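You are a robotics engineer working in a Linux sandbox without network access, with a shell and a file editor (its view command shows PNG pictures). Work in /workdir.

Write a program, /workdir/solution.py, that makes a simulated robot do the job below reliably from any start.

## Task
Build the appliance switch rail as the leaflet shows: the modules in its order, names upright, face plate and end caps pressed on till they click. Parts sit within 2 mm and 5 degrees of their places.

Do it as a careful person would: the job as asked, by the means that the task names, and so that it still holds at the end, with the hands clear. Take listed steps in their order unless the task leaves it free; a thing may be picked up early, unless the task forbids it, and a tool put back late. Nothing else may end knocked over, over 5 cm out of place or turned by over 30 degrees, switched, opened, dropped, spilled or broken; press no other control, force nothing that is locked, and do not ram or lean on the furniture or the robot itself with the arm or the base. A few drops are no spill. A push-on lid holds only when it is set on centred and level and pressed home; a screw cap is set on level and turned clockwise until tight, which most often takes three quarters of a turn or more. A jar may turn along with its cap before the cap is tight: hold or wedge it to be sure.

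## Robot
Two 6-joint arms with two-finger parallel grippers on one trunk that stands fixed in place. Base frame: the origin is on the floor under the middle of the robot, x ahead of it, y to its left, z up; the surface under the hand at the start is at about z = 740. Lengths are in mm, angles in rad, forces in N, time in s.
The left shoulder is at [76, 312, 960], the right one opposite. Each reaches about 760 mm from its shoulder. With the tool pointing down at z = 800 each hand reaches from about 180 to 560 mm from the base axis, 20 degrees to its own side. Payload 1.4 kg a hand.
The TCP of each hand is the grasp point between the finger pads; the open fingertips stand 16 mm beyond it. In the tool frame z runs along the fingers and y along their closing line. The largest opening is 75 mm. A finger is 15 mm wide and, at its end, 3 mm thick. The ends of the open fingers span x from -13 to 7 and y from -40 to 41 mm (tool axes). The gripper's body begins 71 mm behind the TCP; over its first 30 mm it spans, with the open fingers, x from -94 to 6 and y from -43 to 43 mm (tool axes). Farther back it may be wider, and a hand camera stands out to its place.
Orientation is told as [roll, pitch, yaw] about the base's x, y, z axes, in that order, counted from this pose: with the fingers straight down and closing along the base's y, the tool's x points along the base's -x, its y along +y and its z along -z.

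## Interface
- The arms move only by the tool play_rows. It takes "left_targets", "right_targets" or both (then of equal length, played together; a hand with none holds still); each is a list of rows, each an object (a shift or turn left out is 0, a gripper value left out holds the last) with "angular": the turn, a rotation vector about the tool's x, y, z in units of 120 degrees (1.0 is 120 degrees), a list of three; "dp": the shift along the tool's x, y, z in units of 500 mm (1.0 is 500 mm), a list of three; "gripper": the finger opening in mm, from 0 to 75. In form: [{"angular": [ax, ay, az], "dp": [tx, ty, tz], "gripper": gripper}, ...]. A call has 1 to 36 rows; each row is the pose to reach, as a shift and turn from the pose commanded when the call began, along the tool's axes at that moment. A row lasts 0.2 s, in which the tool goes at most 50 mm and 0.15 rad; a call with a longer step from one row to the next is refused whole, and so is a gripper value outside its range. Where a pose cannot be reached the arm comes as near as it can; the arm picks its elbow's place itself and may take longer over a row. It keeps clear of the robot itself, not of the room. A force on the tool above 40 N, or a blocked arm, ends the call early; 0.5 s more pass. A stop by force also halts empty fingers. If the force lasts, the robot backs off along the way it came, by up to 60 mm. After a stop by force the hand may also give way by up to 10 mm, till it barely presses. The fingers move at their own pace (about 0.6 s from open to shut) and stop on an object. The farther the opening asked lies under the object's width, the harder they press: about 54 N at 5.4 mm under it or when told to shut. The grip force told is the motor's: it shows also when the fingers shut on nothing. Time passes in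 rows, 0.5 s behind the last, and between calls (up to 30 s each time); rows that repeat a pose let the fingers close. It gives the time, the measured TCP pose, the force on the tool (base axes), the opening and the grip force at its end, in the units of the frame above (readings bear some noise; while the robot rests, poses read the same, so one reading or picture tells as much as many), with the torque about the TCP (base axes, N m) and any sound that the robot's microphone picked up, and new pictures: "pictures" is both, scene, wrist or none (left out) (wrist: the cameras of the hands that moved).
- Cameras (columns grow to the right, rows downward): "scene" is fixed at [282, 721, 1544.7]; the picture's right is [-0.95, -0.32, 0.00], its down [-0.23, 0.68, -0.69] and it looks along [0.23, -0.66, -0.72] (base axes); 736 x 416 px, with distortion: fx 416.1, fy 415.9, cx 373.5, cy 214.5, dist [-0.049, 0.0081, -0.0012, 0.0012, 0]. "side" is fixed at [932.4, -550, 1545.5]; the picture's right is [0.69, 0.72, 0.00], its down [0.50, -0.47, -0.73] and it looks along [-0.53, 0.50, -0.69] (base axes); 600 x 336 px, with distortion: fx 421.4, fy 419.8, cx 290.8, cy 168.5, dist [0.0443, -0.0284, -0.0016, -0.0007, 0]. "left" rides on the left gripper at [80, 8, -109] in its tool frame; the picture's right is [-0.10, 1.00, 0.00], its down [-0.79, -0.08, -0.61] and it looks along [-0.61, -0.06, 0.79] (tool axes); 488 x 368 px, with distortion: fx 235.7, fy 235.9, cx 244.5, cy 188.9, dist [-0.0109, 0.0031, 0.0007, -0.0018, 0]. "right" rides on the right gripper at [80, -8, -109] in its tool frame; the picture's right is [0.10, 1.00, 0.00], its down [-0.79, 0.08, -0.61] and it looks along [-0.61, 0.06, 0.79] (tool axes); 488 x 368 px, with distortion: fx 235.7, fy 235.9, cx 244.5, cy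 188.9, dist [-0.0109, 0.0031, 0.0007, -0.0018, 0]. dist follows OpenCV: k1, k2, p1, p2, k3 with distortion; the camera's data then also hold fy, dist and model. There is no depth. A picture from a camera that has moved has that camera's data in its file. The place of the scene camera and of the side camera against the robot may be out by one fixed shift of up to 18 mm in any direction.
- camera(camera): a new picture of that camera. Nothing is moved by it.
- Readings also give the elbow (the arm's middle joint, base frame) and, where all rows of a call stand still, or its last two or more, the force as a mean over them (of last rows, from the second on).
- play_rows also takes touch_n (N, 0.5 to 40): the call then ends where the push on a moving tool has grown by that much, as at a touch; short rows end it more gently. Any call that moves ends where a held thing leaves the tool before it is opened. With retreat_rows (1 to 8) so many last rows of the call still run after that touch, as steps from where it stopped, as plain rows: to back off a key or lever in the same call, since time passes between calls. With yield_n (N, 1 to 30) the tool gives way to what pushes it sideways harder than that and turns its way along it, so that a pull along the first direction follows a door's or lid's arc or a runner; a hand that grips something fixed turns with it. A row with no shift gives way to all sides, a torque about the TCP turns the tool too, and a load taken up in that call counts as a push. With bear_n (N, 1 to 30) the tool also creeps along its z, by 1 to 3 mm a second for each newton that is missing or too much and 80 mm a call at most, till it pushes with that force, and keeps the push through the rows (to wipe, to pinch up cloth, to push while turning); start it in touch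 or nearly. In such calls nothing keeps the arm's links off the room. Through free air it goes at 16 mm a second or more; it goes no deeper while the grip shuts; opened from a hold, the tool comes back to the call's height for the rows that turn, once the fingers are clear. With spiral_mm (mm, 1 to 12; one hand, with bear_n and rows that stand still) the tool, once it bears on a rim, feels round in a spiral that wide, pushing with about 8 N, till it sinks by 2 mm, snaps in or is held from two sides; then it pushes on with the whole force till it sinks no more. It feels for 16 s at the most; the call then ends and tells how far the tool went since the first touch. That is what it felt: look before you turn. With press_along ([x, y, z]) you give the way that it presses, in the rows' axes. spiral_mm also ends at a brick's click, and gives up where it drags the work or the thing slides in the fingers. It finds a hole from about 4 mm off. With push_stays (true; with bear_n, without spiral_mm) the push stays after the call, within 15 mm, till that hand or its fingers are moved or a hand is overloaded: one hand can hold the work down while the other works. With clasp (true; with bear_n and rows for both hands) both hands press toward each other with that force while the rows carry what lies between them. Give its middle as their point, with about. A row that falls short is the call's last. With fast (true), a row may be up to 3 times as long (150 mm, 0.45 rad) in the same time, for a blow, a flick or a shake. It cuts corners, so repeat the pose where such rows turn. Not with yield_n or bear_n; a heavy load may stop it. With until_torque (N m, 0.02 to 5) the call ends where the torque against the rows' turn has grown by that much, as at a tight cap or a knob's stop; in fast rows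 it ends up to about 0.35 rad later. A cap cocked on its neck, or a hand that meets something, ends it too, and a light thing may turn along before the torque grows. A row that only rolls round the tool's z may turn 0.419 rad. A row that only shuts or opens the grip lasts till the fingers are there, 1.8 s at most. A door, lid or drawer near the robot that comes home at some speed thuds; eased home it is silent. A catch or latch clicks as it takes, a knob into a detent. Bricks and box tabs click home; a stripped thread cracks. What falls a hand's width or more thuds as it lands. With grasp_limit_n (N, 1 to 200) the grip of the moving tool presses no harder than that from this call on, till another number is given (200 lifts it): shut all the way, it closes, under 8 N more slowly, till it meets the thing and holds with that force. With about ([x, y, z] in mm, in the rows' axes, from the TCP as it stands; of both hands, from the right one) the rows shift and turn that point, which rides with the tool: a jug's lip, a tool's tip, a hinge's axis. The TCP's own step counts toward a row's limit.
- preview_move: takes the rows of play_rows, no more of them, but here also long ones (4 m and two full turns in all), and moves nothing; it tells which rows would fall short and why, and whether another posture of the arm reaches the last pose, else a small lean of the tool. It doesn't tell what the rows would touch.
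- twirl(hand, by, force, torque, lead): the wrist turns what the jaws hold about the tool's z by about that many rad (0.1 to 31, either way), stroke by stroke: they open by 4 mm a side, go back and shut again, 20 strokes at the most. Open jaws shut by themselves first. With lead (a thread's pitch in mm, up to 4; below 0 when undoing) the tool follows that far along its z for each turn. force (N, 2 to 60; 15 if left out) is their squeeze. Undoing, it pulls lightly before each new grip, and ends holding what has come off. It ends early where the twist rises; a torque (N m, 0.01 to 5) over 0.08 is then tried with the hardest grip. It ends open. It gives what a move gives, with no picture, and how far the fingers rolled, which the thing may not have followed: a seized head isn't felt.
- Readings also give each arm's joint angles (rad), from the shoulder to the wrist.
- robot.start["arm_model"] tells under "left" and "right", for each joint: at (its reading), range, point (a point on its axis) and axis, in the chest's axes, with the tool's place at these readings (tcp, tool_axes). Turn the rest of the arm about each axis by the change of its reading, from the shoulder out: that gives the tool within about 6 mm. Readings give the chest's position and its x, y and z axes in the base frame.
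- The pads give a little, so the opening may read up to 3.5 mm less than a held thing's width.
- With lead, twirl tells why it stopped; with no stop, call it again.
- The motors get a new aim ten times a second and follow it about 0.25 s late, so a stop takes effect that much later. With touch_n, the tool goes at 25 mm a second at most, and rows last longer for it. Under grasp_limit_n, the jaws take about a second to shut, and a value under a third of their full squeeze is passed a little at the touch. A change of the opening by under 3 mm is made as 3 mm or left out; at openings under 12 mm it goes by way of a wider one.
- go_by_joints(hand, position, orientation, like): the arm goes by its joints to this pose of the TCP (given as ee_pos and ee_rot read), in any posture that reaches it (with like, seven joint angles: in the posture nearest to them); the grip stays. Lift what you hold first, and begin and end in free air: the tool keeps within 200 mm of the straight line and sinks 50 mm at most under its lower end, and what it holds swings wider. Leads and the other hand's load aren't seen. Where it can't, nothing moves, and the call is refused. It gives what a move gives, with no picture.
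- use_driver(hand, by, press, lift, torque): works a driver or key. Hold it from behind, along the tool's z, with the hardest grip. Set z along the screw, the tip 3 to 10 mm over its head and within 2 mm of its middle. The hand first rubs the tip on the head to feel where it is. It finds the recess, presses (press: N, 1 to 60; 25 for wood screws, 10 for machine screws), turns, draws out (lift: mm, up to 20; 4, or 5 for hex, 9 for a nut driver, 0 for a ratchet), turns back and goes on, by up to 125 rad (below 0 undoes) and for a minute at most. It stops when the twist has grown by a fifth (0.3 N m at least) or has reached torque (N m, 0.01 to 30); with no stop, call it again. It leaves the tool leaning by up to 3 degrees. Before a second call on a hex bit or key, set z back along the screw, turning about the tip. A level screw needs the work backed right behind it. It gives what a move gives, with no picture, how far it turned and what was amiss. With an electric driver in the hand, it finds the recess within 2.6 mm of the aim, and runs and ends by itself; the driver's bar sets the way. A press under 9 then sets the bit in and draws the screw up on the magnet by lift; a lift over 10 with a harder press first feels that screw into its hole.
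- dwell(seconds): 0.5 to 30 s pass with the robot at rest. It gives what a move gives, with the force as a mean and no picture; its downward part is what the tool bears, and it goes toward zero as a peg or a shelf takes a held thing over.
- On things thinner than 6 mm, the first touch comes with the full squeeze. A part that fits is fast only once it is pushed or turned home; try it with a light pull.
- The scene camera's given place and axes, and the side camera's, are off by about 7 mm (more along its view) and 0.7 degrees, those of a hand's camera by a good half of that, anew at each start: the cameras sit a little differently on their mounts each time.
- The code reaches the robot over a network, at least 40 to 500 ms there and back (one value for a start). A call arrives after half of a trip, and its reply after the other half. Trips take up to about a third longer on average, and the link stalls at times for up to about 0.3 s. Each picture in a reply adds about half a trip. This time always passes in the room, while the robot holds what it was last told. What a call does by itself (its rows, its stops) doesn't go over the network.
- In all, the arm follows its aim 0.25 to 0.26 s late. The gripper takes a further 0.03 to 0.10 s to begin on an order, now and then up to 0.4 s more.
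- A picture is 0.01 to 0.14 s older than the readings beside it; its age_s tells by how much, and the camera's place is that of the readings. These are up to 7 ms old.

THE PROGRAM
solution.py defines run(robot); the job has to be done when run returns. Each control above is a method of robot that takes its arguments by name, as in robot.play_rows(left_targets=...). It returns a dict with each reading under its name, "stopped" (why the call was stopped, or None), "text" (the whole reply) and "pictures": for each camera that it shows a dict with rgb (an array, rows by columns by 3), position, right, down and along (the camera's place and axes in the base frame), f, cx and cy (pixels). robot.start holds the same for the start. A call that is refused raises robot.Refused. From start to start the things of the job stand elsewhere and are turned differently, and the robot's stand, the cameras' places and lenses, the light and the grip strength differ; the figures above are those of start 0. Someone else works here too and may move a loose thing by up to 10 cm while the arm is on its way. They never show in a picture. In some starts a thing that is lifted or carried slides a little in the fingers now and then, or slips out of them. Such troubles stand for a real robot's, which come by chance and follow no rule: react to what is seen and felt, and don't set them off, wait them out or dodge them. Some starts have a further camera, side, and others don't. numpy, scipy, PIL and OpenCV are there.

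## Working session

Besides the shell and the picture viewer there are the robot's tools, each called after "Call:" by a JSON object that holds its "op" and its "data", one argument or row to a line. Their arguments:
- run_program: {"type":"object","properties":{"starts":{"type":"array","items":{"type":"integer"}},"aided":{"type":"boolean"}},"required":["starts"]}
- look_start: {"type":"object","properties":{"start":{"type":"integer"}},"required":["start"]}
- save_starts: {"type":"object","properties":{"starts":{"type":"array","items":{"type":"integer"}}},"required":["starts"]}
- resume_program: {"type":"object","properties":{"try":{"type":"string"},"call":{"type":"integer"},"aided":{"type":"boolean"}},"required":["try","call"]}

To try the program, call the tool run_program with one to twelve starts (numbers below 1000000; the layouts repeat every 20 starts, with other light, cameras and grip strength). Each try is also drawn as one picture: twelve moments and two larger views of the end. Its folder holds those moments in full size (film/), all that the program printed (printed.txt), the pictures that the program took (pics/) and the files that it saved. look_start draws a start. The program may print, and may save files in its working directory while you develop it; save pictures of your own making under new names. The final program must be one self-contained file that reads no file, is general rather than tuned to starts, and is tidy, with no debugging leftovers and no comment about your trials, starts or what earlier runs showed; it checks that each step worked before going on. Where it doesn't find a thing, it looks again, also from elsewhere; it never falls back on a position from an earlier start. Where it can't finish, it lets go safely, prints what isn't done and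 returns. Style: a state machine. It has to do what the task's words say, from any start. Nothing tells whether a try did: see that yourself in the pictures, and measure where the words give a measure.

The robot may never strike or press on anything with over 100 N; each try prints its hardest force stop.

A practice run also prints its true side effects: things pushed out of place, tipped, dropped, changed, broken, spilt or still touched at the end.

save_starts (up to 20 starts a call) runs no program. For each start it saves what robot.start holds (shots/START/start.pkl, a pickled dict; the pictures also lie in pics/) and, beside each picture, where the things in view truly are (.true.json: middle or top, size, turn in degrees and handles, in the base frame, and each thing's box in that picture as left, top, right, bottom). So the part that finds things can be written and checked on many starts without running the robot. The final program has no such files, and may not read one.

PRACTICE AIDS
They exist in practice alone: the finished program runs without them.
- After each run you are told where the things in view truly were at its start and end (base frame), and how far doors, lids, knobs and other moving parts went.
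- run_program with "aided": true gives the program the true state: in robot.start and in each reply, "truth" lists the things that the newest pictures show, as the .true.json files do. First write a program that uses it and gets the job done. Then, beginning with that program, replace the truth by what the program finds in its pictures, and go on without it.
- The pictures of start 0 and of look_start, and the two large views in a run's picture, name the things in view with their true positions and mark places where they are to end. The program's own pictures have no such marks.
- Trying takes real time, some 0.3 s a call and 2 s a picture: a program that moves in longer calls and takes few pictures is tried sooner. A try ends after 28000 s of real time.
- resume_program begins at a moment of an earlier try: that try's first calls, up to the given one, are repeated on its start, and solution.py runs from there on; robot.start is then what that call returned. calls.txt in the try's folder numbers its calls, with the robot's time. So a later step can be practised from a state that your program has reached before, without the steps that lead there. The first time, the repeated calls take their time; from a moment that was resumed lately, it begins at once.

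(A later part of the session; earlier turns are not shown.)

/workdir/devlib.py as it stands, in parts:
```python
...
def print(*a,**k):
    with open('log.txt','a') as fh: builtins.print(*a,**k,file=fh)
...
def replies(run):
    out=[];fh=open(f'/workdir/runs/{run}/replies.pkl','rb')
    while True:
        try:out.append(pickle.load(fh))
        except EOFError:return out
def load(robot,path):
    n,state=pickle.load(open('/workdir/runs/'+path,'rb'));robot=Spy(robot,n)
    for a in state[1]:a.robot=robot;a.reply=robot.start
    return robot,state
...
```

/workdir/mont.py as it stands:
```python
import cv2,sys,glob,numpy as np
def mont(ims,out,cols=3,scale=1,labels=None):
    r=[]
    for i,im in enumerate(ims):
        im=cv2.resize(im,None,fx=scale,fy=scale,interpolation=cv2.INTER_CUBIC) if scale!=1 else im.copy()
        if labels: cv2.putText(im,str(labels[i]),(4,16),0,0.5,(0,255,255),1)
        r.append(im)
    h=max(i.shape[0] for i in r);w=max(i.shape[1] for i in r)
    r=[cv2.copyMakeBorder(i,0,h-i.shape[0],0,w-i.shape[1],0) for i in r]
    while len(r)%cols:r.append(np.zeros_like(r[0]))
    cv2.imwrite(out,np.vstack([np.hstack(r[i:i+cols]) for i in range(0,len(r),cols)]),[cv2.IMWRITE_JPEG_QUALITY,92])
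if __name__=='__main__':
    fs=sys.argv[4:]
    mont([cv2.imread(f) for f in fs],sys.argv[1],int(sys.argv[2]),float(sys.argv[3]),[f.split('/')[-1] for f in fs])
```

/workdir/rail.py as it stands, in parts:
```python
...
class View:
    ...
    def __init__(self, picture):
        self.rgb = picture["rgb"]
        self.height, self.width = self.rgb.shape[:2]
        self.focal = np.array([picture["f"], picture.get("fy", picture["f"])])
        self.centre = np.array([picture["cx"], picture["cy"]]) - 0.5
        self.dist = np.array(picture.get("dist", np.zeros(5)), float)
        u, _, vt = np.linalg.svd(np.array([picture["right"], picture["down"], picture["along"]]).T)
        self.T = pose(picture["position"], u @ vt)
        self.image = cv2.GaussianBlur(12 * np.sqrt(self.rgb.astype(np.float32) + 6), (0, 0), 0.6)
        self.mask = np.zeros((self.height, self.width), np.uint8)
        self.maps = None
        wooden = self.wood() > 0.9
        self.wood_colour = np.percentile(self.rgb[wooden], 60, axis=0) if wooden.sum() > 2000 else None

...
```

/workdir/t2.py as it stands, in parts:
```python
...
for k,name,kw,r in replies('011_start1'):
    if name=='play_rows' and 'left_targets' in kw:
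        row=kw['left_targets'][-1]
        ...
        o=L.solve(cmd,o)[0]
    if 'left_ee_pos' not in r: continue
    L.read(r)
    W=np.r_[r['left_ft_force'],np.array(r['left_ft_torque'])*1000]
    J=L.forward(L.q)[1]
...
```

View /workdir/v/a.jpg

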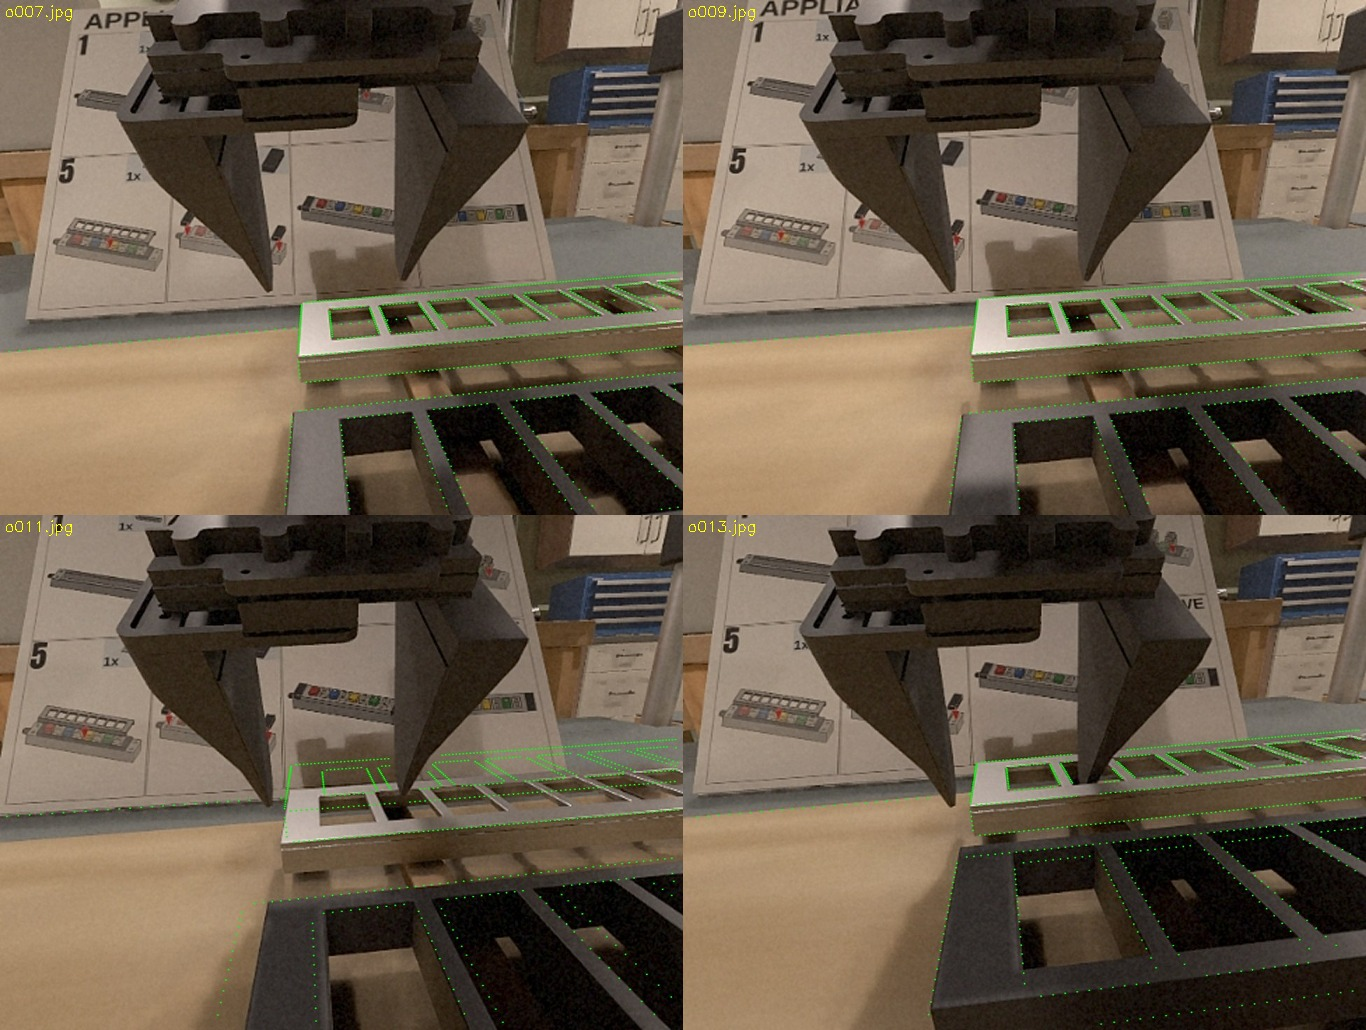

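```bash
cd /workdir && python3 - <<'E'
from devlib import *
import json,glob
np.set_printoptions(precision=3,suppress=True,linewidth=200)
for n,k,kw,r in replies('010_start13')[5:]:
    print(n,k,len(kw.get('left_targets',[])),r.get('time_s'),r.get('left_ee_pos'),np.array(r.get('left_joint angles',[0])),r.get('left_ft_force'),r['stopped'])
    if n==10:print(r['text'][:600]);print([np.round(np.array(x['dp'])*500,1).tolist() for x in kw['left_targets']])
for f in sorted(glob.glob('runs/010_start13/pics/*.json'))[-4:]:
    d=json.load(open(f));print(f,{k:d[k] for k in d if k in('position','age_s')})
E
```

```text
Traceback (most recent call last):
  File "<stdin>", line 4, in <module>
  File "/workdir/devlib.py", line 56, in replies
    out=[];fh=open(f'/workdir/runs/{run}/replies.pkl','rb')
              ~~~~^^^^^^^^^^^^^^^^^^^^^^^^^^^^^^^^^^^^^^^^^
FileNotFoundError: [Errno 2] No such file or directory: '/workdir/runs/010_start13/replies.pkl'
```

```bash
cd /workdir && cut -c1-260 runs/010_start13/calls.txt; python3 - <<'E'
import json,glob
for f in sorted(glob.glob('/workdir/runs/010_start13/pics/*.json'))[-4:]:
    d=json.load(open(f));print(f,{k:d[k] for k in d if k in('position','age_s','along')})
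E
```

```text
1 3.1 s play_rows
2 3.3 s camera
3 6.2 s play_rows
4 9.7 s play_rows
5 9.9 s camera
6 13.5 s play_rows
7 13.7 s camera
8 15.6 s play_rows
9 15.8 s camera
10 17.7 s play_rows
11 17.9 s camera
12 19.7 s play_rows
13 19.9 s camera
/workdir/runs/010_start13/pics/009_left.json {'position': [514.8, 155.7, 858.2], 'along': [0.9424, -0.0642, -0.3284], 'age_s': 0.047}
/workdir/runs/010_start13/pics/011_left.json {'position': [524.3, 155.8, 851.0], 'along': [0.9445, -0.0634, -0.3223], 'age_s': 0.025}
/workdir/runs/010_start13/pics/013_left.json {'position': [525.7, 153.0, 829.5], 'along': [0.9263, -0.0639, -0.3713], 'age_s': 0.047}
/workdir/runs/010_start13/pics/016_left.json {'position': [525.1, 151.3, 830.4], 'along': [0.9306, -0.0519, -0.3623], 'age_s': 0.042}
```

```bash
cd /workdir && ls runs/010_start1/film | head -20; python3 - <<'E'
import cv2,glob
from mont import mont
a=cv2.imread('start0/pics/000_side.png');b=cv2.imread('start0/pics/000_scene.png')
print(a.shape,b.shape)
f=sorted(glob.glob('runs/010_start1/film/*'));print(cv2.imread(f[1]).shape)
mont([cv2.imread(x) for x in f[1:3]],'v/a.jpg',2,1)
E
```

```text
00_0s.png
01_20s.png
02_49s.png
03_68s.png
04_90s.png
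05_121s.png
06_151s.png
07_188s.png
08_222s.png
09_261s.png
10_330s.png
11_387s.png
(336, 600, 3) (416, 736, 3)
(400, 640, 3)
```

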